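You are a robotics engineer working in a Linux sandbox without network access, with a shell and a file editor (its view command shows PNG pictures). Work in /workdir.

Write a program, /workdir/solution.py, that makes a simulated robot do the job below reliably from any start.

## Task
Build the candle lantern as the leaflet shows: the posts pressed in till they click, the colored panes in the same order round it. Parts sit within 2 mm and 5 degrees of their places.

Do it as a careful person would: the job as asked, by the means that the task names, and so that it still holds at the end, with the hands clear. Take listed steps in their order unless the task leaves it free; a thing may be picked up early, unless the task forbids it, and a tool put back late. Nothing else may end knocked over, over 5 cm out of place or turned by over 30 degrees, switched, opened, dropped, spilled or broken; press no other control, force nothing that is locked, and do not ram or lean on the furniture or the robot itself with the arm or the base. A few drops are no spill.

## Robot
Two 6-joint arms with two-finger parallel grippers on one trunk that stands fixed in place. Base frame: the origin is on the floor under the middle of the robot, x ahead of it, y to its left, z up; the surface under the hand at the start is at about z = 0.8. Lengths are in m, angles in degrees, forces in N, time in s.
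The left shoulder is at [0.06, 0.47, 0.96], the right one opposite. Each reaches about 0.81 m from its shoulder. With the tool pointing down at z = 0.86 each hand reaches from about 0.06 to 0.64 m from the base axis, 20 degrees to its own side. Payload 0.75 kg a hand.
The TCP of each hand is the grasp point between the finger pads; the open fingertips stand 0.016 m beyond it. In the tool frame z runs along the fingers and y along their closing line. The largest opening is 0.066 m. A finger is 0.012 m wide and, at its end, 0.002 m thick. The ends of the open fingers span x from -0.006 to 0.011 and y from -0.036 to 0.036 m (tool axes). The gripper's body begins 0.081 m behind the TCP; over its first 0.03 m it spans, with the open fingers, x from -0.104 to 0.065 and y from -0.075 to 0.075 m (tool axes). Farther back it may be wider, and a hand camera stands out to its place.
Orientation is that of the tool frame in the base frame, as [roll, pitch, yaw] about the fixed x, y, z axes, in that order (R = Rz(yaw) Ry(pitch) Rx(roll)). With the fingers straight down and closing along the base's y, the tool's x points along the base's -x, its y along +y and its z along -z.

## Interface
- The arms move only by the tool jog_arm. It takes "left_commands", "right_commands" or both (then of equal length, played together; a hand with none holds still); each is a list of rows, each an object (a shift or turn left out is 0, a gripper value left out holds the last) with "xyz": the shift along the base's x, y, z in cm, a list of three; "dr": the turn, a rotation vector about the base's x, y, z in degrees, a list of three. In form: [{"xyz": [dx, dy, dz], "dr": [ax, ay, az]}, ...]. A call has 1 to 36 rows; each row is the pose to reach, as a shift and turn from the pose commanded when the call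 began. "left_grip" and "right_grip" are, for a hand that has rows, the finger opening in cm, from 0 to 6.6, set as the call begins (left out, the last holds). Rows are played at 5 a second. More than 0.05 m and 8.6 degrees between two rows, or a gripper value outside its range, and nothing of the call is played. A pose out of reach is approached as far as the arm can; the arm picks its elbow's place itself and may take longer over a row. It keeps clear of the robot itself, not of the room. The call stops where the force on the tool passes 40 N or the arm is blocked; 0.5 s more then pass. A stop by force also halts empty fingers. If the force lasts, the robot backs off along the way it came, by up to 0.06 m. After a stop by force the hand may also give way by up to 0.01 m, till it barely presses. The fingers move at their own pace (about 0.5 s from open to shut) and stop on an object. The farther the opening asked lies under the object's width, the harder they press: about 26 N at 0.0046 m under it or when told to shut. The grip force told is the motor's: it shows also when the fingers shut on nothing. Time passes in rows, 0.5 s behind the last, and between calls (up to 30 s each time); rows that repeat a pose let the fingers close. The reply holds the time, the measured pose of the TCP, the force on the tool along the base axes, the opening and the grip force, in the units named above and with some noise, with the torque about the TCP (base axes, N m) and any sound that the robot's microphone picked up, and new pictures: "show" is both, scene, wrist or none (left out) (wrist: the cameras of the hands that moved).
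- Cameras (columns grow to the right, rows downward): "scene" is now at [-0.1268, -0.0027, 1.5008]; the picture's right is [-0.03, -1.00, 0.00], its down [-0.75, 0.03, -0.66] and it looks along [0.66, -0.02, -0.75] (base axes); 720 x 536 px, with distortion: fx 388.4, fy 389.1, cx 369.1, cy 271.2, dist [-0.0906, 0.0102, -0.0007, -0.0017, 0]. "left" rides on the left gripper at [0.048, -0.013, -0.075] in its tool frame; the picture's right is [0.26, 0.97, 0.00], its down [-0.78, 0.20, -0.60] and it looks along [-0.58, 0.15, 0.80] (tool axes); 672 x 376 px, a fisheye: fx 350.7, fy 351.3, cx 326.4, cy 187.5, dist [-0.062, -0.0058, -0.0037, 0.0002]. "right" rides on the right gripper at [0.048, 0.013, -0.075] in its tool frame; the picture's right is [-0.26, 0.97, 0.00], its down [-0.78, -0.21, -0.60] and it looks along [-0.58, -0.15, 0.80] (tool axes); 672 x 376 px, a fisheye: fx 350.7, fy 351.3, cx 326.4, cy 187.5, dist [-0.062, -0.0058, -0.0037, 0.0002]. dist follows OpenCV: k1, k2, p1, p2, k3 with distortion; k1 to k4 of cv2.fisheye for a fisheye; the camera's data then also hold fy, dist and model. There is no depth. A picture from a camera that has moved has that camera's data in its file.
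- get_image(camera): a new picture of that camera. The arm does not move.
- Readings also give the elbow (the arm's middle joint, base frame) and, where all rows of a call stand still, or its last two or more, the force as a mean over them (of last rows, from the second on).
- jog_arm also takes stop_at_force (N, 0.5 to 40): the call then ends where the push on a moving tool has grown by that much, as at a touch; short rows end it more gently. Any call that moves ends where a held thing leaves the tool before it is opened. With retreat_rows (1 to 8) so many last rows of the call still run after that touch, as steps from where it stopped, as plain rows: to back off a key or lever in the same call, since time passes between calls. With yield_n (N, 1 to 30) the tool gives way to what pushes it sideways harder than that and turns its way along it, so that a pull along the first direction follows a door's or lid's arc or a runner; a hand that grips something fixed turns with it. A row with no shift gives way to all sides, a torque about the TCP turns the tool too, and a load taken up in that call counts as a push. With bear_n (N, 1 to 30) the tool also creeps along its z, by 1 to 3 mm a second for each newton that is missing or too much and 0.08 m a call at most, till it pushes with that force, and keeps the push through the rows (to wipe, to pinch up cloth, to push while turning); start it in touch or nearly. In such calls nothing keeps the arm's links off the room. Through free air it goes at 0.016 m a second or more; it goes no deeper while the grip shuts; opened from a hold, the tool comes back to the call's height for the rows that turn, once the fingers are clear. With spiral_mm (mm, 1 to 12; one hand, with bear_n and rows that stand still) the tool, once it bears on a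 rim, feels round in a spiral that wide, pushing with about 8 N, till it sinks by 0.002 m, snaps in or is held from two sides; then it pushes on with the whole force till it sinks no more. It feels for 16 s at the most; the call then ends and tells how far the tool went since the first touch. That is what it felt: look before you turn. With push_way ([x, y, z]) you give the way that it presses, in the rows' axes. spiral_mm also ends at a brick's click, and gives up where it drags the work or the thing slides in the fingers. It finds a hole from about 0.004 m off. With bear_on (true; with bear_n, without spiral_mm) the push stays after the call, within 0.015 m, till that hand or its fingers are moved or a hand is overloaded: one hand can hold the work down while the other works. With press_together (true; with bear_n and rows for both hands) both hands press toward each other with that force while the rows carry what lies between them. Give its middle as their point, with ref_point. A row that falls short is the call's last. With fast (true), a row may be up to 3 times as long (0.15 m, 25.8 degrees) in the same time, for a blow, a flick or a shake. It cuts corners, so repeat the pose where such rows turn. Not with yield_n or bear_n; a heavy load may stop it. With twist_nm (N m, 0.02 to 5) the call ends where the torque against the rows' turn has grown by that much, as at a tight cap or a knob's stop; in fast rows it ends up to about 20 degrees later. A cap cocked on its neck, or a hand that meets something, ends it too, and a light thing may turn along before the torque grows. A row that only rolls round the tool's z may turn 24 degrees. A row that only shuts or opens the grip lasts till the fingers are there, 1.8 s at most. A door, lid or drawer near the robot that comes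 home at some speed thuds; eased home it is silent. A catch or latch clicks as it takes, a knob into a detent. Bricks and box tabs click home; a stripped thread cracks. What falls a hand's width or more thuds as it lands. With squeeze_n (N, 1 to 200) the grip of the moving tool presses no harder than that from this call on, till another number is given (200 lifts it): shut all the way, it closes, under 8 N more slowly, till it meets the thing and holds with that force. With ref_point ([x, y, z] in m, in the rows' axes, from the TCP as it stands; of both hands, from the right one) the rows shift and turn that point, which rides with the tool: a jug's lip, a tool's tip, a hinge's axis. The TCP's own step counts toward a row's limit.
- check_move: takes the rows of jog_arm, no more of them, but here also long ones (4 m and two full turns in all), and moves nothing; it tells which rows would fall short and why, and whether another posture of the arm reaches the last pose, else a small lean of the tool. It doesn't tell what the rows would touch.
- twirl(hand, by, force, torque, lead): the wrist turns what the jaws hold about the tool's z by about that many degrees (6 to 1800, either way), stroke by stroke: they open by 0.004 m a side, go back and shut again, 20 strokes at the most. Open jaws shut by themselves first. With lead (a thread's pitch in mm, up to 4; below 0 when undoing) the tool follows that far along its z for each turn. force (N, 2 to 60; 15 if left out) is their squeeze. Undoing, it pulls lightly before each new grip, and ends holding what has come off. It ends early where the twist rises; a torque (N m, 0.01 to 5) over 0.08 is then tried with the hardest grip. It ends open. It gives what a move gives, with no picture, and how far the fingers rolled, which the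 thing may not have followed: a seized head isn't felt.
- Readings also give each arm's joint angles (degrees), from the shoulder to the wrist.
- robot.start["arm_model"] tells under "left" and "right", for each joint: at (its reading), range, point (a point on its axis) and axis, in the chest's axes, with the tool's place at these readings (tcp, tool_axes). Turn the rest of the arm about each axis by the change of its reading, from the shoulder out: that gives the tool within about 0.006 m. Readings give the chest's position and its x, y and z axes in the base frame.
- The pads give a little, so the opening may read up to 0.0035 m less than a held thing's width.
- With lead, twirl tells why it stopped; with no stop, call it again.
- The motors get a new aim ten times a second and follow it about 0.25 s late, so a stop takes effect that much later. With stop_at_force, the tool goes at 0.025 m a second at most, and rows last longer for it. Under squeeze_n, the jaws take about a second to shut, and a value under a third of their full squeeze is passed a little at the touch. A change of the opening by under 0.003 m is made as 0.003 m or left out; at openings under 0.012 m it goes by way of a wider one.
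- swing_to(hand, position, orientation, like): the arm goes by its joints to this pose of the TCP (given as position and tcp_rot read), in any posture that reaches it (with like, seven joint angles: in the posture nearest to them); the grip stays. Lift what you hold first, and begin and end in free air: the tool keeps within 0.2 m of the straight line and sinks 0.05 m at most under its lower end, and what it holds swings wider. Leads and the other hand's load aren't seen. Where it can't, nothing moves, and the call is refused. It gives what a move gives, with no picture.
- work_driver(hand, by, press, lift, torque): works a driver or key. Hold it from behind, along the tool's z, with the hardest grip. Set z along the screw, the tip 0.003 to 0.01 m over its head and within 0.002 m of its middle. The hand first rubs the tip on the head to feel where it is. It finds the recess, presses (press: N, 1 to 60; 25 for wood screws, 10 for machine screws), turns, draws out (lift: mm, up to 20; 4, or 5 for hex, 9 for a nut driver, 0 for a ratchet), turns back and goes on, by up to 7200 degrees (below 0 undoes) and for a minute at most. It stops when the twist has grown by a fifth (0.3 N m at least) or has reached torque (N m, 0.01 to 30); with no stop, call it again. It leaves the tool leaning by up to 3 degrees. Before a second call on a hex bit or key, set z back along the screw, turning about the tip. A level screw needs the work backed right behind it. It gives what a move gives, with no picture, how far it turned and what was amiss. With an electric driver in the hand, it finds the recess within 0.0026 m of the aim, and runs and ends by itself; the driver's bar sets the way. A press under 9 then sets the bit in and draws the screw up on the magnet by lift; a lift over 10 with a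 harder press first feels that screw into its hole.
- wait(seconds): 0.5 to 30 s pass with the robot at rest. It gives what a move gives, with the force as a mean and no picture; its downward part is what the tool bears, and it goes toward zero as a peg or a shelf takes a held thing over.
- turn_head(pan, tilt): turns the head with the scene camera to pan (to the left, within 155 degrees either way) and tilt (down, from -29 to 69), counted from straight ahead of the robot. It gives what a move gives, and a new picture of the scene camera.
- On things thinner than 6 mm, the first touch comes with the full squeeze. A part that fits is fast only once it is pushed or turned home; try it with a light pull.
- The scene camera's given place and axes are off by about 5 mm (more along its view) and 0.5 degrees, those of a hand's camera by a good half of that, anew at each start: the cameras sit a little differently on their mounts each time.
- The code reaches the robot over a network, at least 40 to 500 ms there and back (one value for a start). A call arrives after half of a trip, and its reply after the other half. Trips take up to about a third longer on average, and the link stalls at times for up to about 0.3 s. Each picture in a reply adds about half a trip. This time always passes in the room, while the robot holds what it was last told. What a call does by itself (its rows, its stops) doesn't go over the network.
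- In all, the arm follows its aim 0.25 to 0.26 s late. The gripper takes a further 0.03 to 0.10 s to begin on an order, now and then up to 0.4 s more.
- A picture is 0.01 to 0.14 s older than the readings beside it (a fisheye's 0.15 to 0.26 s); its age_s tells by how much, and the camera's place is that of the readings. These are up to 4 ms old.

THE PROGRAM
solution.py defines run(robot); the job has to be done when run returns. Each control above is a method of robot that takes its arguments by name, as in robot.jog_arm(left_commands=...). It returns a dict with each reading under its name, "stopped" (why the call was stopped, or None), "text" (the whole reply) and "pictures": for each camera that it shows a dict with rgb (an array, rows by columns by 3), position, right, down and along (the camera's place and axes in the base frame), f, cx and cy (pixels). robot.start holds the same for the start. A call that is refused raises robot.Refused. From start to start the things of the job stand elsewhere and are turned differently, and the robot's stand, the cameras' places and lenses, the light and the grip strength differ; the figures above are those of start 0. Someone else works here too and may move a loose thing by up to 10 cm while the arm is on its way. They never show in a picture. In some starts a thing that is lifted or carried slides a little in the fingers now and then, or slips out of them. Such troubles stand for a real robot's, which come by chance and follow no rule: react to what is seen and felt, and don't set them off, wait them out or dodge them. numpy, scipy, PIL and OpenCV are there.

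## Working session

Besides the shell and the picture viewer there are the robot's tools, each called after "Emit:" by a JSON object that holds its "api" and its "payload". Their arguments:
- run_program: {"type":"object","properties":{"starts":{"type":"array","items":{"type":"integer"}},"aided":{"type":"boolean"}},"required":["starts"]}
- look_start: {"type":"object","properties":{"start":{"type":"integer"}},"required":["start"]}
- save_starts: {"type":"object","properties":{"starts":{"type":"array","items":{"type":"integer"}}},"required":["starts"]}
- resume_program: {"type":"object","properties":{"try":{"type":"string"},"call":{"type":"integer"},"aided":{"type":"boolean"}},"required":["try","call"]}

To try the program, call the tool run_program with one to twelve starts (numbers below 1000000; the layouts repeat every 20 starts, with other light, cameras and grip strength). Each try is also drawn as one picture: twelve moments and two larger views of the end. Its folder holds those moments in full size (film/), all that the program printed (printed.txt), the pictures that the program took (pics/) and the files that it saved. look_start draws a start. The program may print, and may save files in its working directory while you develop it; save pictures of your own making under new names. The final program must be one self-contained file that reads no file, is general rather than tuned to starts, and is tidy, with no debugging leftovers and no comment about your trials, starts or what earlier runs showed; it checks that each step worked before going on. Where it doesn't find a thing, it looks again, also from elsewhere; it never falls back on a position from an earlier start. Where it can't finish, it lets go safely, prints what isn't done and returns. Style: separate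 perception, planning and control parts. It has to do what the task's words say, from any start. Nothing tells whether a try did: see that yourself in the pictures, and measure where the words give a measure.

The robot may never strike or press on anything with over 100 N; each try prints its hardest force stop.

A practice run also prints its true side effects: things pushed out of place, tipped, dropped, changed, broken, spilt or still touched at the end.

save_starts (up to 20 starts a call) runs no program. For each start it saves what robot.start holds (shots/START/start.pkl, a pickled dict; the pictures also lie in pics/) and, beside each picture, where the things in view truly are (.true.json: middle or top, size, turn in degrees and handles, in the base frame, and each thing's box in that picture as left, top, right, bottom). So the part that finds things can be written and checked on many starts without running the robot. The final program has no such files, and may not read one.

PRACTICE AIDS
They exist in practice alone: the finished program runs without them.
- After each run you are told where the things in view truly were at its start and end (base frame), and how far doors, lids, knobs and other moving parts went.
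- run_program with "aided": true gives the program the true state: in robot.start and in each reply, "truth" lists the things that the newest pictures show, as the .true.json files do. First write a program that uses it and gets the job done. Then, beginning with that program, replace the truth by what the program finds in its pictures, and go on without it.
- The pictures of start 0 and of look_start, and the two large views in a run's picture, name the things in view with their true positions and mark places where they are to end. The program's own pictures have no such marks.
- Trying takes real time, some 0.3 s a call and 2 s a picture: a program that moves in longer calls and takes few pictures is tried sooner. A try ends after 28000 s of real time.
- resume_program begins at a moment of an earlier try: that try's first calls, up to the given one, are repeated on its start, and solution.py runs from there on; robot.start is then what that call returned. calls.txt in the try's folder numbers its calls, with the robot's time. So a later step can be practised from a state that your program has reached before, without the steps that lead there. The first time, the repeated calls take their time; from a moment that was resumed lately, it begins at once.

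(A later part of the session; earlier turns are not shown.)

```bash
cd /workdir && cat src/a_*.py src/c_belief.py
```

```text
"""Builds the candle lantern: candle, four posts, four panes, top.

Lengths are in metres and angles in radians unless a name says otherwise. A pose is a 4 x 4 matrix.
The file has five parts: geometry, perception, planning, control and the job itself.
"""
import itertools
from dataclasses import dataclass, replace
from typing import NamedTuple

import cv2
import numpy as np
from scipy.spatial import ConvexHull
from scipy.spatial.transform import Rotation

# ======================================================================================
# Geometry: poses, the arms and the parts
# ======================================================================================

MM, DEG = 0.001, np.pi / 180
HANDS = ("left", "right")
OTHER = dict(zip(HANDS, HANDS[::-1]))
X, Y, Z = np.eye(3)
CORNERS = ((1, 1), (-1, 1), (-1, -1), (1, -1))
TABLE, MAT_TOP, PLINTH_TOP = 0.8, 0.808, 0.818
MAT_HALF, PLINTH_HALF = np.array([102.5, 160]) * MM, 62 * MM


def unit(v):
    return v / (np.linalg.norm(v, axis=-1, keepdims=True) + 1e-12)


def wrap(angle, period=2 * np.pi):
    return (angle + period / 2) % period - period / 2


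def shift(x=0.0, y=0.0, z=0.0):
    pose = np.eye(4)
    pose[:3, 3] = x, y, z
    return pose


def turn(vector):
    pose = np.eye(4)
    pose[:3, :3] = cv2.Rodrigues(np.asarray(vector, float))[0]
    return pose


def posed(rotation, place):
    pose = shift(*place)
    pose[:3, :3] = rotation[:3, :3]
    return pose


def inverse(pose):
    return posed(pose[:3, :3].T, -pose[:3, :3].T @ pose[:3, 3])


def apply(pose, points):
    return np.asarray(points) @ pose[:3, :3].T + pose[:3, 3]


def nudge(step):
    """The pose of a six-vector: a shift, then a rotation vector."""
    return posed(turn(step[3:]), step[:3])


def step_of(pose):
    """The six-vector of a pose."""
    return np.r_[pose[:3, 3], Rotation.from_matrix(pose[:3, :3]).as_rotvec()]


def raised(pose, height):
    return shift(z=height) @ pose


def level(x, y, z, yaw):
    return posed(turn(Z * yaw), (x, y, z))


def yaw_of(pose):
    return np.arctan2(pose[1, 0], pose[0, 0])


def lean_of(pose):
    return np.arccos(np.clip(pose[2, 2], -1, 1))


def turned(pose, full, step):
    """The pose turned about the vertical, every so many degrees."""
    return [turn(Z * yaw * DEG) @ pose for yaw in range(0, full, step)]


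def between(start, end, share):
    """The pose at this share of the way from one pose to another."""
    step = step_of(end @ inverse(start))[3:]
    return posed(turn(step * share) @ start, start[:3, 3] + share * (end - start)[:3, 3])


def gap_between(first, second):
    """Distance and angle between two poses."""
    step = step_of(inverse(first) @ second)
    return np.linalg.norm(step[:3]), np.linalg.norm(step[3:])


def within(frame, half, place):
    """Whether a place lies over the rectangle with these half sides about a frame."""
    return bool(np.all(np.abs(apply(inverse(frame), place)[:2]) <= half))


def spread(across, up, tilt, yaw):
    """Standard deviations of a pose, from millimetres and degrees."""
    return np.array([across * MM, across * MM, up * MM, tilt * DEG, tilt * DEG, yaw * DEG])


class Linkage:
    """Kinematics of one arm. Joints: shoulder pan, shoulder lift, elbow, and three of the wrist."""

    UPPER, OFFSET, FORE, HAND = 0.3, 0.06, 0.3, 0.2
    LOW = np.array([-165, -95, 22, -165, 12, -166]) * DEG
    HIGH = np.array([165, 67, 150, 165, 120, 166]) * DEG
    ROOMY = np.array([10, 5, 28, 90, 8, 25]) * DEG

    def __init__(self, hand):
        side = 1 if hand == "left" else -1
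        self.shoulder = np.array([0.06, 0.47 * side, 0.96])
        self.axes = np.array([-side * Z, Y, Y, -side * Z, Y, -side * Z])
        self.links = [shift(*self.shoulder), shift(), shift(self.OFFSET, 0, self.UPPER),
                      shift(z=self.FORE), shift(), shift()]
        self.sense = -side

    def frames(self, joints):
        """The frame behind each joint, and the tool's frame last."""
        pose, frames = np.eye(4), []
        for link, axis, angle in zip(self.links, self.axes, joints):
            pose = pose @ link @ turn(axis * angle)
            frames.append(pose)
        return frames + [pose @ shift(z=self.HAND)]

    def tool(self, joints):
        return self.frames(joints)[-1]

    def jacobian(self, joints, point):
        """How a point that rides with the tool shifts and turns with each joint."""
        frames = np.array(self.frames(joints)[:6])
        axes = np.einsum("nij,nj->ni", frames[:, :3, :3], self.axes)
        return np.c_[np.cross(axes, point - frames[:, :3, 3]), axes].T

    def solve(self, poses):
        """Joint angles for tool poses, elbow up. Out of reach, the elbow comes out below its limit."""
        wrist = poses[..., :3, 3] - self.HAND * poses[..., :3, 2] - self.shoulder
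        x, y, z = np.moveaxis(wrist, -1, 0)
        upper, bend = np.hypot(self.UPPER, self.OFFSET), np.arctan2(self.OFFSET, self.UPPER)
        cosine = (np.sum(wrist ** 2, -1) - upper ** 2 - self.FORE ** 2) / (2 * upper * self.FORE)
        pan, elbow = np.arctan2(y, x), np.arccos(np.clip(cosine, -1, 1))
        upper_pitch = (np.arctan2(np.hypot(x, y), z)
                       - np.arctan2(self.FORE * np.sin(elbow), upper + self.FORE * np.cos(elbow)))
        pitch = upper_pitch + elbow
        along = np.stack([np.sin(pitch) * np.cos(pan), np.sin(pitch) * np.sin(pan), np.cos(pitch)], -1)
        across = np.stack([-np.sin(pan), np.cos(pan), 0 * pan], -1)
        rest = np.stack([np.cross(across, along), across, along], -2) @ poses[..., :3, :3]
        return np.stack([self.sense * pan, upper_pitch - bend, elbow + bend,
                         self.sense * np.arctan2(rest[..., 1, 2], rest[..., 0, 2]),
                         np.arccos(np.clip(rest[..., 2, 2], -1, 1)),
                         self.sense * np.arctan2(rest[..., 2, 1], -rest[..., 2, 0])], -1)

    def strain(self, poses, spare=0.0):
        """A cost that grows toward the joints' limits; infinite without the spare share of room to them."""
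        joints = self.solve(poses)
        room = np.minimum(joints - self.LOW, self.HIGH - joints) / self.ROOMY
        return np.where(room.min(-1) > spare, 2 * np.sum(np.maximum(1 - room, 0) ** 2, -1), np.inf)


class Solid(NamedTuple):
    """A box, or with an axis the cylinder inside it."""
    low: np.ndarray
    high: np.ndarray
    axis: int
    colour: str

    def corners(self):
        if self.axis is None:
            return np.array(list(itertools.product(*zip(self.low, self.high))))
        angle, (u, v, w) = np.arange(0, 360, 30)[:, None] * DEG, np.eye(3)[[self.axis - 2, self.axis - 1, self.axis]]
        ring = np.cos(angle) * u + np.sin(angle) * v
        return (self.low + self.high) / 2 + np.vstack([ring - w, ring + w]) * (self.high - self.low) / 2


class Shape:
    """The edges by which a part is recognised and the solids that hide things, given in millimetres."""

    def __init__(self, colour=None):
        self.colour, self.edges, self.solids, self.ends = colour, [], [], []

    @staticmethod
    def sampled(start, end):
        """Points along a line, each with the line's direction."""
        start, end = np.array(start, float), np.array(end, float)
        count = max(2, int(np.linalg.norm(end - start) - 1))
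        along = (np.arange(count)[:, None] + 1) / (count + 1)
        return np.c_[(start + along * (end - start)) * MM, np.tile(unit(end - start), (count, 1))]

    def line(self, start, end):
        self.edges.append(self.sampled(start, end))

    def rectangle(self, x, y, z, half_x, half_y):
        corners = [(x + i * half_x, y + j * half_y, z) for i, j in CORNERS]
        for k in range(4):
            self.line(corners[k - 1], corners[k])

    def circle(self, centre, radius, axis=2):
        u, v = np.eye(3)[[axis - 2, axis - 1]]
        angle = np.linspace(0, 2 * np.pi, int(2 * np.pi * radius), endpoint=False)[:, None]
        self.edges.append(np.c_[(centre + radius * (np.cos(angle) * u + np.sin(angle) * v)) * MM,
                                np.cos(angle) * v - np.sin(angle) * u])

    def solid(self, low, high, axis=None, colour=None):
        self.solids.append(Solid(np.array(low) * MM, np.array(high) * MM, axis, colour or self.colour))

    def box(self, half_x, half_y, bottom, top):
        self.solid((-half_x, -half_y, bottom), (half_x, half_y, top))
        for z in (bottom, top):
            self.rectangle(0, 0, z, half_x, half_y)
        for i, j in CORNERS:
            self.line((i * half_x, j * half_y, bottom), (i * half_x, j * half_y, top))

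    def mark_end(self, radius, heights, step):
        """Points round one end of a part that has like ends: first the pale one, then the gilt one."""
        self.ends.append(np.array([pose[:3, 3] for height in heights
                                   for pose in turned(shift(radius * MM, 0, height * MM), 360, step)]))

    def joined(self, other, pose):
        """This shape with another that is fixed to it, square and upright."""
        shape = Shape(self.colour)
        shape.edges = self.edges + [np.c_[apply(pose, edge[:, :3]), edge[:, 3:] @ pose[:3, :3].T]
                                    for edge in other.edges]
        shape.solids = self.solids + [Solid(*np.sort(apply(pose, [low, high]), axis=0), axis, colour)
                                      for low, high, axis, colour in other.solids]
        return shape

    def outline(self, eye):
        """Edge points a millimetre apart with their directions, the flanks of the cylinders included."""
        edges = list(self.edges)
        for low, high, axis, _ in self.solids:
            if axis is not None:
                way, centre, radius = np.eye(3)[axis], (low + high) / 2, (high - low)[axis - 1] / 2
                out = (eye - centre) * (1 - way)
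                cosine = min(1.0, radius / np.linalg.norm(out))
                half = way * (high - low) / 2
                for side in (-1, 1):
                    flank = centre + radius * (cosine * unit(out) + side * np.sqrt(1 - cosine ** 2)
                                               * np.cross(way, unit(out)))
                    edges.append(self.sampled((flank - half) / MM, (flank + half) / MM))
        edges = np.vstack(edges)
        return edges[:, :3], edges[:, 3:]

    def cloud(self):
        """A thinned set of points on the part."""
        return self.outline(np.ones(3))[0][::7]

    def distance(self, points):
        """How near the points come to the solids; negative inside them."""
        low, high = np.array([solid[:2] for solid in self.solids]).transpose(1, 0, 2)
        points = points[np.all((points > low.min(0) - 0.04) & (points < high.max(0) + 0.04), axis=1), None]
        gaps = np.maximum(low - points, points - high)
        return np.min(np.linalg.norm(gaps.clip(0), axis=2) + gaps.max(2).clip(max=0), initial=0.04)

    def hides(self, points, eye, margin):
        """Which points lie behind the solids, grown by the margin, as seen from the eye."""
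        rays = eye - points + 1e-9
        hidden = np.zeros(len(points), bool)
        for low, high, axis, _ in self.solids:
            near, far = np.sort([(low - margin - points) / rays, (high + margin - points) / rays], axis=0)
            enter, leave = np.maximum(near.max(1), 0), np.minimum(far.min(1), 1)
            if axis is not None:
                across = 1 - np.eye(3)[axis]
                start, way = (points - (low + high) / 2) * across, rays * across
                nearest = np.clip(-np.sum(start * way, 1) / np.sum(way * way, 1), enter, leave)
                gap = np.linalg.norm(start + nearest[:, None] * way, axis=1)
                leave = np.where(gap < (high - low)[axis - 1] / 2 + margin, leave, -1)
            hidden |= leave > enter
        return hidden


def plinth_shape():
    """Origin: the middle of the upper face."""
    shape = Shape("walnut")
    shape.box(62, 62, -18, 0)
    shape.circle((0, 0, 0), 20.85)
    for i, j in CORNERS:
        shape.rectangle(48 * i, 48 * j, 0, 4.85, 4.85)
    return shape


def post_shape():
    """Origin: the middle of the shoulder above the tenon."""
    shape = Shape("walnut")
    shape.solid((-4, -4, 0), (4, 4, 100))
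    shape.solid((-3, -3, 100), (3, 3, 107), axis=2)
    shape.box(4.5, 4.5, -10, 0)
    shape.mark_end(3, (-3, -5, -7), 90)
    shape.mark_end(2, (103, 105, 107), 90)
    for i, j in CORNERS:
        shape.solid(*np.sort([(2.05 * i, 2.05 * j, 0), (8 * i, 8 * j, 100)], axis=0))
        for x, y in ((8 * i, 2.05 * j), (2.05 * i, 8 * j), (8 * i, 8 * j)):
            shape.line((x, y, 0), (x, y, 100))
        for z in (0, 100):
            shape.line((8 * i, 2.05 * j, z), (8 * i, 8 * j, z))
            shape.line((2.05 * i, 8 * j, z), (8 * i, 8 * j, z))
    return shape


def pane_shape():
    """Origin: the middle of the lower edge; x runs along it."""
    shape = Shape()
    shape.box(43, 1.5, 0, 98)
    return shape


def top_shape():
    """Origin: the middle of the underside; the handle lies along x."""
    shape = Shape("walnut")
    for z in (0, 8):
        shape.rectangle(0, 0, z, 62, 62)
        shape.rectangle(0, 0, z, 36, 36)
    for low, high in (((36, -62), (62, 62)), ((-62, -62), (-36, 62)), ((-62, 36), (62, 62)), ((-62, -62), (62, -36))):
        shape.solid((*low, 0), (*high, 8))
    for i, j in CORNERS:
        shape.circle((48 * i, 48 * j, 8), 3.8)
    shape.solid((-25, -7, 43), (25, 7, 57), axis=0, colour="white")
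    for side in (-1, 1):
        shape.circle((25 * side, 0, 50), 7, axis=0)
        shape.solid(*np.sort([(25 * side, -2, 47), (50 * side, 2, 52)], axis=0), colour="gold")
        shape.solid(*np.sort([(45 * side, -2, 8), (50 * side, 2, 47)], axis=0), colour="gold")
    return shape


def candle_shape():
    """Origin: the middle of the underside."""
    shape = Shape("white")
    shape.solid((-20, -20, 0), (20, 20, 22), axis=2, colour="gold")
    shape.solid((-19, -19, 22), (19, 19, 47), axis=2)
    shape.mark_end(19, (31, 36, 41), 20)
    shape.mark_end(20, (6, 11, 16), 20)
    for z, radius in ((0, 20), (22, 19), (48.3, 17.5)):
        shape.circle((0, 0, z), radius)
    return shape


def mat_shape():
    """The mat under a rack. Origin: the middle of the upper face; its long sides lie along y."""
    shape = Shape("mat")
    shape.box(*MAT_HALF / MM, -8, 0)
    return shape


def clutter_shape():
    """The room behind the mats that other tools and the leaflet take up. Origin: midway between the mats."""
    shape = Shape()
    shape.solid((145, -60, -50), (450, 800, 70))
    for front, top in ((115, 70), (145, 160), (180, 260)):
        shape.solid((front, -500, -50), (450, -60, top))
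    return shape


def gripper_shape(margin):
    """The gripper's body and the wrist behind it, in the tool's frame."""
    shape = Shape()
    for low, high in (((-104, -75, -140), (65, 75, -81)), ((-60, -60, -260), (60, 60, -140))):
        shape.solid(np.array(low) - margin, np.array(high) + margin)
    return shape
< truncated lines 371-476 >
...en(self.mean), len(self.mean) + 6)
            self.mean, self.covariance = np.pad(self.mean, (0, 6)), np.pad(self.covariance, (0, 6))
        block = self.blocks[key]
        self.mean[block] = self.covariance[block] = self.covariance[:, block] = 0
        self.covariance[block, block] = np.diag(deviations ** 2)

    def doubt(self, key, deviations):
        self.covariance[self.blocks[key], self.blocks[key]] += np.diag(deviations ** 2)

    def doubt_together(self, names, deviations):
        """Adds an error that the poses of these parts share."""
        for first, second in itertools.product(names, names):
            self.covariance[self.blocks[first], self.blocks[second]] += np.diag(deviations ** 2)

    def place(self, name, shape, pose, deviations, parent=None):
        """Starts afresh with a part at this pose in the room."""
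        slacks = self.GRIP_SLACKS if parent in HANDS else () if parent else self.TABLE_SLACKS
        self.bodies[name] = Body(shape, inverse(self.pose(parent)) @ pose, parent, slacks, fast=not deviations.any())
        self.restart(name, deviations)

    def children(self, parent):
        return [name for name, body in self.bodies.items() if body.parent == parent]

    def pieces(self, name):
        """A part and those that are fast to it."""
        return [name] + [child for child in self.children(name) if self.bodies[child].fast]

    def compound(self, name):
        shape = self.bodies[name].shape
        for piece in self.pieces(name)[1:]:
            shape = shape.joined(self.bodies[piece].shape, self.bodies[piece].pose)
        return shape

    def middle(self, name):
        return apply(self.pose(name), self.compound(name).cloud().mean(0))

    def offsets(self, hand):
        return self.mean[self.blocks[hand, "offsets"]]

    def pose(self, name, state=None):
        """The pose in the room of a part, a hand's tool, a finger (hand, side) or a camera (hand, "mount")."""
        state = self.mean if state is None else state
        if name is None:
            return np.eye(4)
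        if name in HANDS:
            tool = self.linkages[name].tool(self.joints[name] + state[self.blocks[name, "offsets"]])
            return tool @ nudge(state[self.blocks[name, "play"]])
        if name in self.bodies:
            body = self.bodies[name]
            pivot = shift() if body.parent in HANDS else shift(*body.pose[:3, 3])
            return self.pose(body.parent, state) @ pivot @ nudge(state[self.blocks[name]]) @ inverse(pivot) @ body.pose
        hand, which = name
        if which == "mount":
            mount, step = self.mounts[hand], state[self.blocks[name]]
            return self.pose(hand, state) @ posed(turn(step[3:]) @ mount, mount[:3, 3] + step[:3])
        return self.pose(hand, state) @ shift(y=which * self.openings[hand] / 2)

    def relative(self, name, frame, state=None):
        return inverse(self.pose(frame, state)) @ self.pose(name, state)

    def chain(self, name):
        """The blocks of the state on which a pose depends."""
        if name is None:
            return set()
        if name in HANDS:
            return {(name, "offsets"), (name, "play")}
        if name in self.bodies:
            return {name} | self.chain(self.bodies[name].parent)
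        return ({name} & set(self.blocks)) | self.chain(name[0])

    def linearised(self, name, frame, state):
        """A relative pose and its derivative by the state."""
        pose = self.relative(name, frame, state)
        slopes = np.zeros((6, len(state)))
        for key in self.chain(name) ^ self.chain(frame):
            for k in range(self.blocks[key].start, self.blocks[key].stop):
                varied = state.copy()
                varied[k] += 1e-6
                change = (inverse(pose) @ self.relative(name, frame, varied) - np.eye(4)) / 1e-6
                slopes[:, k] = *change[:3, 3], change[2, 1], change[0, 2], change[1, 0]
        return pose, slopes

    def uncertainty(self, name, frame):
        slopes = self.linearised(name, frame, self.mean)[1]
        return slopes @ self.covariance @ slopes.T + 1e-12 * np.eye(6)

    def correct(self, name, frame, pose, information, gradient):
        """Takes in a measured relative pose, given as a quadratic cost about that pose."""
        state = self.mean
        for _ in range(3):
            predicted, slopes = self.linearised(name, frame, state)
            shared = self.covariance @ slopes.T
            gain = shared @ np.linalg.inv(np.eye(6) + information @ slopes @ shared)
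            miss = step_of(inverse(pose) @ predicted) + slopes @ (self.mean - state)
            state = self.mean - gain @ (gradient + information @ miss)
        self.mean = state
        self.covariance = self.covariance - gain @ information @ shared.T
        self.covariance = (self.covariance + self.covariance.T) / 2

    def observe(self, hand, picture, names):
        """Fits the named parts to a hand's picture, one after the other, and tells how well each was seen."""
        for each in HANDS * self.newly_read:
            self.restart((each, "play"), self.PLAY_SPREAD)
        self.newly_read = False
        if self.openings[hand] > 40 * MM:
            for side in (-1, 1):
                self.track(hand, picture, (hand, side), finger_shape(side, hand))
        return {name: self.track(hand, picture, name, self.compound(name)) for name in names}

    def recognise(self, hand, picture, name, poses):
        """Believes a loose part to rest in one of these poses if that matches better. Tells whether one did."""
        camera, shape = (hand, "mount"), self.bodies[name].shape
        believed = self.fitted(picture, camera, name, shape).sighting
        if believed.match > 0.8:
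            return False
        fits = []
        for pose in poses:
            axes = np.kron(np.eye(2), pose[:3, :3])
            prior = inverse(self.pose(camera)) @ pose, axes.T * self.GUESS_SPREAD ** 2 @ axes
            fits += [fit for fit in [self.fitted(picture, camera, name, shape, prior)] if fit.sighting.clear]
        best = max(fits, key=lambda fit: fit.sighting.evidence, default=None)
        if best is None or best.sighting.evidence < believed.evidence + 8:
            return False
        self.place(name, shape, self.pose(camera) @ best.pose, self.GUESS_SPREAD / 2)
        return True

    def tell_ends(self, hand, picture, name):
        """Whether a part shows a pale and a gilt end. If they are the other way round, it is believed so."""
        camera, shape, paleness = (hand, "mount"), self.bodies[name].shape, []
        pose = self.relative(name, camera)
        for points in shape.ends:
            points = apply(pose, points[~shape.hides(points, inverse(pose)[:3, 3], -1.6 * MM)])
            points = points[self.unhidden(name, camera, points)]
            if len(points) > 2:
                red, _, blue = picture.sample(picture.project(points)).T + 8
                paleness.append(np.percentile(blue / red, 25))
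        note('ends', np.round(paleness, 2))
        if len(paleness) < 2 or np.ptp(paleness) < 0.08:
            return False
        if paleness[1] > paleness[0]:
            flip = shift(*sum(points.mean(0) for points in shape.ends)) @ turn(X * np.pi)
            self.place(name, shape, self.pose(name) @ flip, spread(3, 1.5, 2, 2))
        return True

    def unhidden(self, name, camera, points):
        """Which points of a part, given in the camera's frame, neither a hand nor another part hides."""
        clear = np.ones(len(points), bool)
        if name in self.bodies:
            points = points - 0.5 * MM * unit(points)
            for hand, side in itertools.product(HANDS, (-1, 1)):
                view = np.diag([1, side, 1, 1]) @ self.relative(camera, (hand, side))
                margin = 0.0 if self.bodies[name].parent == hand == camera[0] else 1.2 * MM
                clear &= ~behind_finger(apply(view, points), view[:3, 3], margin)
            view = self.relative(camera, OTHER[camera[0]])
            clear &= ~GRIPPER.hides(apply(view, points), view[:3, 3], 0)
            for other in self.bodies.keys() - {*self.pieces(name), *MATS}:
                view = self.relative(camera, other)
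                margin = 0.0 if self.bodies[name].parent == other else 0.8 * MM
                clear &= ~self.bodies[other].shape.hides(apply(view, points), view[:3, 3], margin)
        return clear

    def visible_edges(self, picture, camera, name, shape, pose):
        """Evenly spaced edge points of a part at this pose before the camera that can be told apart."""
        eye = inverse(pose)[:3, 3]
        points, directions = shape.outline(eye)
        pixels = picture.project(apply(pose, points))
        lengths = np.linalg.norm(picture.project(apply(pose, points + MM * directions)) - pixels, axis=1)
        keep = (np.diff(np.cumsum(lengths) // 4.5, prepend=0) > 0) & picture.shows(pixels)
        points, directions = points[keep], directions[keep]
        keep = ~shape.hides(points, eye, -0.1 * MM) & self.unhidden(name, camera, apply(pose, points))
        points, directions = points[keep], directions[keep]
        pixels, normals = picture.project_edges(apply(pose, points), directions @ pose[:3, :3].T)
        apart = pixels[None] - pixels[:, None]
        across = np.abs(np.sum(apart * normals[:, None], 2))
        crowded = np.any((np.linalg.norm(apart, axis=2) < 4.2) & (across > 0.5) & (across < 3)
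                         & (np.abs(normals @ normals.T) > 0.97), axis=1)
        aside = 0.3 * MM * unit(np.cross(directions, points - eye))
        inner = np.all([shape.hides(2 * points - eye + side * aside, eye, 0) for side in (-1, 1)], axis=0)
        return points[~(crowded & inner)], directions[~(crowded & inner)]

    def fitted(self, picture, camera, name, shape, prior=None):
        """The fit of a part near a pose before the camera (pose, covariance), by default near the believed one."""
        pose, covariance = prior or (self.relative(name, camera), self.uncertainty(name, camera))
        fit = EdgeFit(picture, pose, covariance, lambda pose: self.visible_edges(picture, camera, name, shape, pose))
        fit.run(self.random)
        return fit

    def track(self, hand, picture, name, shape):
        """Fits one part. If it matches clearly better where it may have slid to, that place is taken."""
        camera, body = (hand, "mount"), self.bodies.get(name, Body(shape, shift()))
        fit = self.fitted(picture, camera, name, shape)
        for slack, good_match in body.slacks:
            if fit.sighting.match >= good_match:
                break
            covariance = self.covariance.copy()
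            self.doubt(name, slack)
            moved = self.fitted(picture, camera, name, shape)
            telling = moved.sighting.points >= 45 or body.parent == hand
            if telling and moved.sighting and moved.sighting.match > fit.sighting.match + 0.06:
                fit = moved
            else:
                self.covariance = covariance
        if fit.sighting.clear if body.parent in HANDS else fit.sighting:
            self.correct(name, camera, fit.pose, fit.information, fit.gradient)
        return fit.sighting


class EdgeFit:
    """Finds the pose of one part before a camera, near a predicted one, at which its edges lie on the picture's."""

    EDGE_NOISE, INDEPENDENT_POINTS = 0.4, 40

    def __init__(self, picture, predicted, covariance, edges_at):
        self.picture, self.predicted, self.covariance, self.edges_at = picture, predicted, covariance, edges_at
        self.pose, self.sighting = predicted, Sighting()
        self.information = self.gradient = self.points = self.directions = None

    def pixels(self):
        return self.picture.project_edges(apply(self.pose, self.points), self.directions @ self.pose[:3, :3].T)

    def slopes(self):
        """How each edge pixel moves with a step of the pose."""
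        def at(step):
            return self.picture.project(apply(self.pose @ nudge(step), self.points))
        return np.stack([at(step) - at(0 * step) for step in 1e-6 * np.eye(6)], axis=-1) / 1e-6

    def search(self, random):
        """Tries many poses within the uncertainty and narrows in on the best."""
        root = np.linalg.cholesky(self.covariance)
        slopes = self.slopes().reshape(-1, 6) @ root
        stiffness = slopes.T @ slopes / len(self.points)
        blur = np.sqrt(np.trace(stiffness))
        if blur < 1.5:
            return
        some = random.permutation(len(self.points))[:70]
        points, normals = self.points[some], self.pixels()[1][some]
        draws = 1.2 * random.standard_normal((int(np.clip(400 * blur, 1000, 9000)), 6))
        for tolerance in [t for t in (10, 6, 4) if t < blur] + [2.5, 2]:
            steps = draws @ root.T
            rotations = Rotation.from_rotvec(steps[:, 3:]).as_matrix()
            moved = np.einsum("kij,nj->kni", rotations, points) + steps[:, None, :3]
            pixels = self.picture.project(apply(self.predicted, moved))
            hits = np.maximum(0, 1 - (self.picture.edge_gaps(pixels, normals[None]) / tolerance) ** 2)
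            score = np.where(self.picture.shows(pixels), hits, 0.4).mean(1) - 0.004 * np.sum(draws ** 2, 1)
            best = np.argsort(-score)[:40]
            self.pose = self.predicted @ nudge(steps[best[0]])
            scatter = np.linalg.inv(stiffness / (0.3 * tolerance) ** 2 + 4 * np.eye(6))
            draws = np.repeat(draws[best], 40, 0) + random.multivariate_normal(np.zeros(6), scatter, 1600)

    def refine(self, reach):
        """Pulls the part's edges onto the picture's within so many pixels, by robust least squares."""
        pixels, normals = self.pixels()
        offsets, weights = self.picture.find_edges(pixels, normals, reach)
        slopes = np.einsum("ni,nik->nk", normals, self.slopes())
        prior = np.linalg.inv(self.covariance)
        strayed = step_of(inverse(self.predicted) @ self.pose)
        scale = min(1, self.INDEPENDENT_POINTS / (weights.sum() + 1e-9)) / self.EDGE_NOISE ** 2
        step = np.zeros(6)
        for _ in range(8):
            trust = scale * weights / (1 + ((slopes @ step - offsets) / (reach / 4)) ** 2)
            self.information = slopes.T * trust @ slopes
            step = np.linalg.solve(self.information + prior, slopes.T @ (trust * offsets) - prior @ strayed)
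        misses = slopes @ step - offsets
        self.pose, self.gradient = self.pose @ nudge(step), slopes.T @ (trust * misses)
        self.sighting = Sighting(len(pixels), float(np.mean((np.abs(misses) < 1) & (weights > 0.1))))

    def run(self, random):
        for reach in (None, 4, 2.5, 2):
            self.points, self.directions = self.edges_at(self.pose)
            if len(self.points) < 12:
                self.sighting = Sighting(len(self.points))
                return
            if reach is None:
                self.search(random)
            else:
                self.refine(reach)
```

```bash
cd /workdir && sed -n 368,380p src/a_geometry.py && cat src/b_picture.py && sed -n 1,100p src/c_belief.py
```

```text
    for low, high in (((-104, -75, -140), (65, 75, -81)), ((-60, -60, -260), (60, 60, -140))):
        shape.solid(np.array(low) - margin, np.array(high) + margin)
    return shape


PLINTH, POST, PANE, TOP, CANDLE = plinth_shape(), post_shape(), pane_shape(), top_shape(), candle_shape()
MAT, CLUTTER, GRIPPER, GRIPPER_ROOM = mat_shape(), clutter_shape(), gripper_shape(0), gripper_shape(25)
MATS = ("post mat", "pane mat")

# Poses on a level surface: a post on its tenon, and parts on their sides with their middles over the origin.
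POST_STANDING, POST_LYING = shift(z=10 * MM), shift(-50 * MM, 0, 8 * MM) @ turn(Y * 90 * DEG)
CANDLE_LYING = shift(-24 * MM, 0, 20 * MM) @ turn(Y * 90 * DEG)
PANE_LYING = shift(-49 * MM, 0, 1.5 * MM) @ turn(Y * 90 * DEG) @ turn(Z * 90 * DEG)


# ======================================================================================
# Perception: pictures, and the belief about arms and parts that is fitted to their edges
# ======================================================================================

class Picture:
    """One camera picture with its lens, and the edges in it."""

    DIRECTIONS = 8

    def __init__(self, data):
        self.rgb = data["rgb"].astype(np.float32)
        self.size = np.array(self.rgb.shape[1::-1])
        self.focal, self.centre = np.array([data["f"], data["fy"]]), np.array([data["cx"], data["cy"]])
        self.distortion, self.fisheye = np.array(data["dist"]), data["model"] == "fisheye"
        axes = np.array([data["right"], data["down"], data["along"]]).T
        self.pose = posed(Rotation.from_matrix(axes).as_matrix(), data["position"])
        self.gaps = None

    def project(self, points):
        """Pixels of points that are given in the camera's frame."""
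        xy, z, k = points[..., :2], points[..., 2:], self.distortion
        if self.fisheye:
            radius = np.linalg.norm(xy, axis=-1, keepdims=True) + 1e-12
            angle = np.minimum(np.arctan2(radius, z), 1.35)
            return xy / radius * angle * np.polyval([*k[::-1], 1], angle ** 2) * self.focal + self.centre
        xy = np.clip(xy / np.maximum(z, 0.01), -1.6, 1.6)
        square = np.sum(xy ** 2, axis=-1, keepdims=True)
        slant = np.array([k[3], k[2]])
        bent = xy * (np.polyval([k[4], k[1], k[0], 1], square) + 2 * (xy @ slant)[..., None]) + square * slant
        return bent * self.focal + self.centre

    def project_edges(self, points, directions):
        """Pixels of edge points, and the edges' normals there."""
        pixels = self.project(points)
        along = unit(self.project(points + 1e-4 * directions) - pixels)
        return pixels, along[..., ::-1] * (-1, 1)

    def sample(self, pixels):
        grid = pixels.astype(np.float32).reshape(len(pixels), -1, 2)
        values = cv2.remap(self.rgb, grid, None, cv2.INTER_CUBIC, borderMode=cv2.BORDER_REPLICATE)
        return values.reshape(*pixels.shape[:-1], 3)

    def shows(self, pixels):
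        inside = np.all((pixels > 4) & (pixels < self.size - 5), axis=-1)
        return inside & (np.linalg.norm(pixels - self.centre, axis=-1) < (335 if self.fisheye else np.inf))

    def edge_gaps(self, pixels, normals):
        """How far each pixel is from an edge that runs the same way."""
        if self.gaps is None:
            smooth = cv2.GaussianBlur(np.log(self.rgb + 20), None, 1.0)
            across, down = (cv2.Sobel(smooth, cv2.CV_32F, *order) / 8 for order in ((1, 0), (0, 1)))
            edges = cv2.Canny((across * 1000).astype(np.int16), (down * 1000).astype(np.int16), 18, 32,
                              L2gradient=True) > 0
            angle = np.arctan2(2 * np.sum(across * down, 2), np.sum(across ** 2 - down ** 2, 2)) / 2
            sector = np.pi / self.DIRECTIONS
            self.gaps = np.array([cv2.distanceTransform(
                np.uint8(~(edges & (np.abs(wrap(angle - k * sector, np.pi)) < sector))), cv2.DIST_L2, 3)
                for k in range(self.DIRECTIONS)])
        column, row = np.moveaxis(np.clip(np.rint(pixels), 0, self.size - 1).astype(int), -1, 0)
        way = np.rint(np.arctan2(normals[..., 1], normals[..., 0]) / np.pi * self.DIRECTIONS).astype(int)
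        return self.gaps[way % self.DIRECTIONS, row, column]

    def find_edges(self, pixels, normals, reach):
        """For each pixel, the offset along its normal to the most likely edge, and that edge's weight."""
        offsets = np.arange(-reach - 1.5, reach + 1.6, 0.25)
        line = pixels[:, None] + offsets[:, None] * normals[:, None]
        along = normals[:, None, ::-1] * (1, -1)
        profile = sum(self.sample(line + k * along) for k in (-1.2, 0, 1.2)) / 3
        slope = np.linalg.norm(profile[:, 6:] - profile[:, :-6], axis=2)
        offsets = offsets[3:-3]
        contrast = slope / (profile[:, 3:-3].mean(2) + 20)
        peaks = np.zeros(slope.shape, bool)
        peaks[:, 1:-1] = (slope[:, 1:-1] >= slope[:, :-2]) & (slope[:, 1:-1] > slope[:, 2:])
        merit = peaks * np.minimum(contrast, 0.3) * np.exp(-(offsets / reach) ** 2)
        rows, best = np.arange(len(pixels)), np.clip(merit.argmax(1), 1, len(offsets) - 2)
        before, peak, after = (slope[rows, best + k] for k in (-1, 0, 1))
        fine = np.clip((before - after) / (before - 2 * peak + after - 1e-9) / 2, -1, 1) * 0.25
        return offsets[best] + fine, peaks[rows, best] * np.clip((contrast[rows, best] - 0.04) / 0.12, 0, 1)


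def finger_shape(side, hand):
    """The blade's outline at the tip; the finger on the camera's side shows other edges than its mate."""
    mirror = 1 if hand == "left" else -1
    near = (((8.5, -1.75, 14.4), (17.8, -22.9, -33)), ((7.8, -0.1, 14.5), (-0.4, 0.2, 15)),
            ((-1.2, 0.1, 15.2), (-17.6, -4.5, -29.9)))
    far = (((8.4, 1.2, 14.9), (17.2, 21.1, -29.6)), ((-1.8, 0.1, 13.5), (-16.7, 4.3, -27.6)))
    shape = Shape()
    for ends in (near if side == -mirror else far):
        shape.line(*np.array(ends) * (1, mirror, 1))
    return shape


FINGER_HULLS = [ConvexHull(MM * np.array(corners)) for corners in (
    [(8.5, 0, 15), (8.5, 2, 15), (-1.5, 0, 15), (18, 22, -31), (18, 3, -31), (-17, 4, -29),
     (-29, 8, -65), (23, 28, -60), (-29, 40, -65), (21, 4, -60)],
    [(18 + 11.5 * np.cos(a), y, -52 + 11.5 * np.sin(a)) for a in np.arange(0, 6.2, 0.5) for y in (4, 25)])]


def behind_finger(points, eye, margin):
    """Which points a finger hides; points and eye are in the frame of the finger on the side of +y."""
    hidden = np.zeros(len(points), bool)
    for hull in FINGER_HULLS:
        normals, levels = hull.equations[:, :3], hull.equations[:, 3] - margin
        rate = (eye - points) @ normals.T + 1e-12
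        crossing = -(points @ normals.T + levels) / rate
        hidden |= np.where(rate < 0, crossing, 0).max(1).clip(0) < np.where(rate > 0, crossing, 1).min(1).clip(max=1)
    return hidden


@dataclass
class Body:
    """A thing in the belief, with its pose in its parent's frame as it was first taken to be."""
    shape: Shape
    pose: np.ndarray
    parent: str = None
    slacks: tuple = ()  # how far it may have slid unnoticed, each with the match below which that is tried
    fast: bool = False  # it is one piece with its parent


@dataclass
class Sighting:
    """How well a part's edges matched a picture."""
    points: int = 0
    match: float = 0.0

    def __bool__(self):
        return self.points >= 12 and self.match > 0.5

    @property
    def clear(self):
        """It is beyond doubt."""
        return bool(self) and self.match > 0.66

    @property
    def evidence(self):
        """The edge points that matched, less those that did not."""
        return self.points * (2 * self.match - 1)

    @property
    def missing(self):
        """It would have shown if it were there."""
        return self.points >= 25 and not self


class Belief:
    """A Kalman filter over the arms' joint offsets, the cameras' mounts and the poses of the parts.

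    A part's pose is relative to its parent: the room, a hand, or the part that it is fixed to.
    """

    OFFSET_SPREAD = np.array([0.8, 0.5, 0.5, 2.5, 1.6, 2.5]) * DEG
    MOUNT_SPREAD = spread(1.8, 1.8, 0.3, 0.3)
    PLAY_SPREAD = spread(0.4, 0.4, 0.15, 0.15)
    GUESS_SPREAD = spread(9, 3, 5, 11)
    TABLE_SLACKS = ((spread(6, 0, 0, 4), 0.93),)
    GRIP_SLACKS = ((np.array([3 * MM, 0.3 * MM, 4 * MM, 0.5 * DEG, 4 * DEG, 0.5 * DEG]), 0.93),
                   (np.array([11 * MM, 0.3 * MM, 14 * MM, 0.5 * DEG, 13 * DEG, 0.5 * DEG]), 0.8))

    def __init__(self, mounts):
        self.mounts = mounts
        self.linkages = {hand: Linkage(hand) for hand in HANDS}
        self.joints, self.openings, self.newly_read = {}, {}, True
        self.bodies, self.blocks = {}, {}
        self.mean, self.covariance = np.zeros(0), np.zeros((0, 0))
        self.random = np.random.default_rng(0)
        for hand in HANDS:
            self.restart((hand, "offsets"), self.OFFSET_SPREAD)
            self.restart((hand, "mount"), self.MOUNT_SPREAD)
            self.restart((hand, "play"), self.PLAY_SPREAD)

    def restart(self, key, deviations):
        """Forgets what is known about a block of six values in the state."""
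        if key not in self.blocks:
            self.blocks[key] = slice(len(self.mean), len(self.mean) + 6)
            self.mean, self.covariance = np.pad(self.mean, (0, 6)), np.pad(self.covariance, (0, 6))
        block = self.blocks[key]
        self.mean[block] = self.covariance[block] = self.covariance[:, block] = 0
        self.covariance[block, block] = np.diag(deviations ** 2)
```

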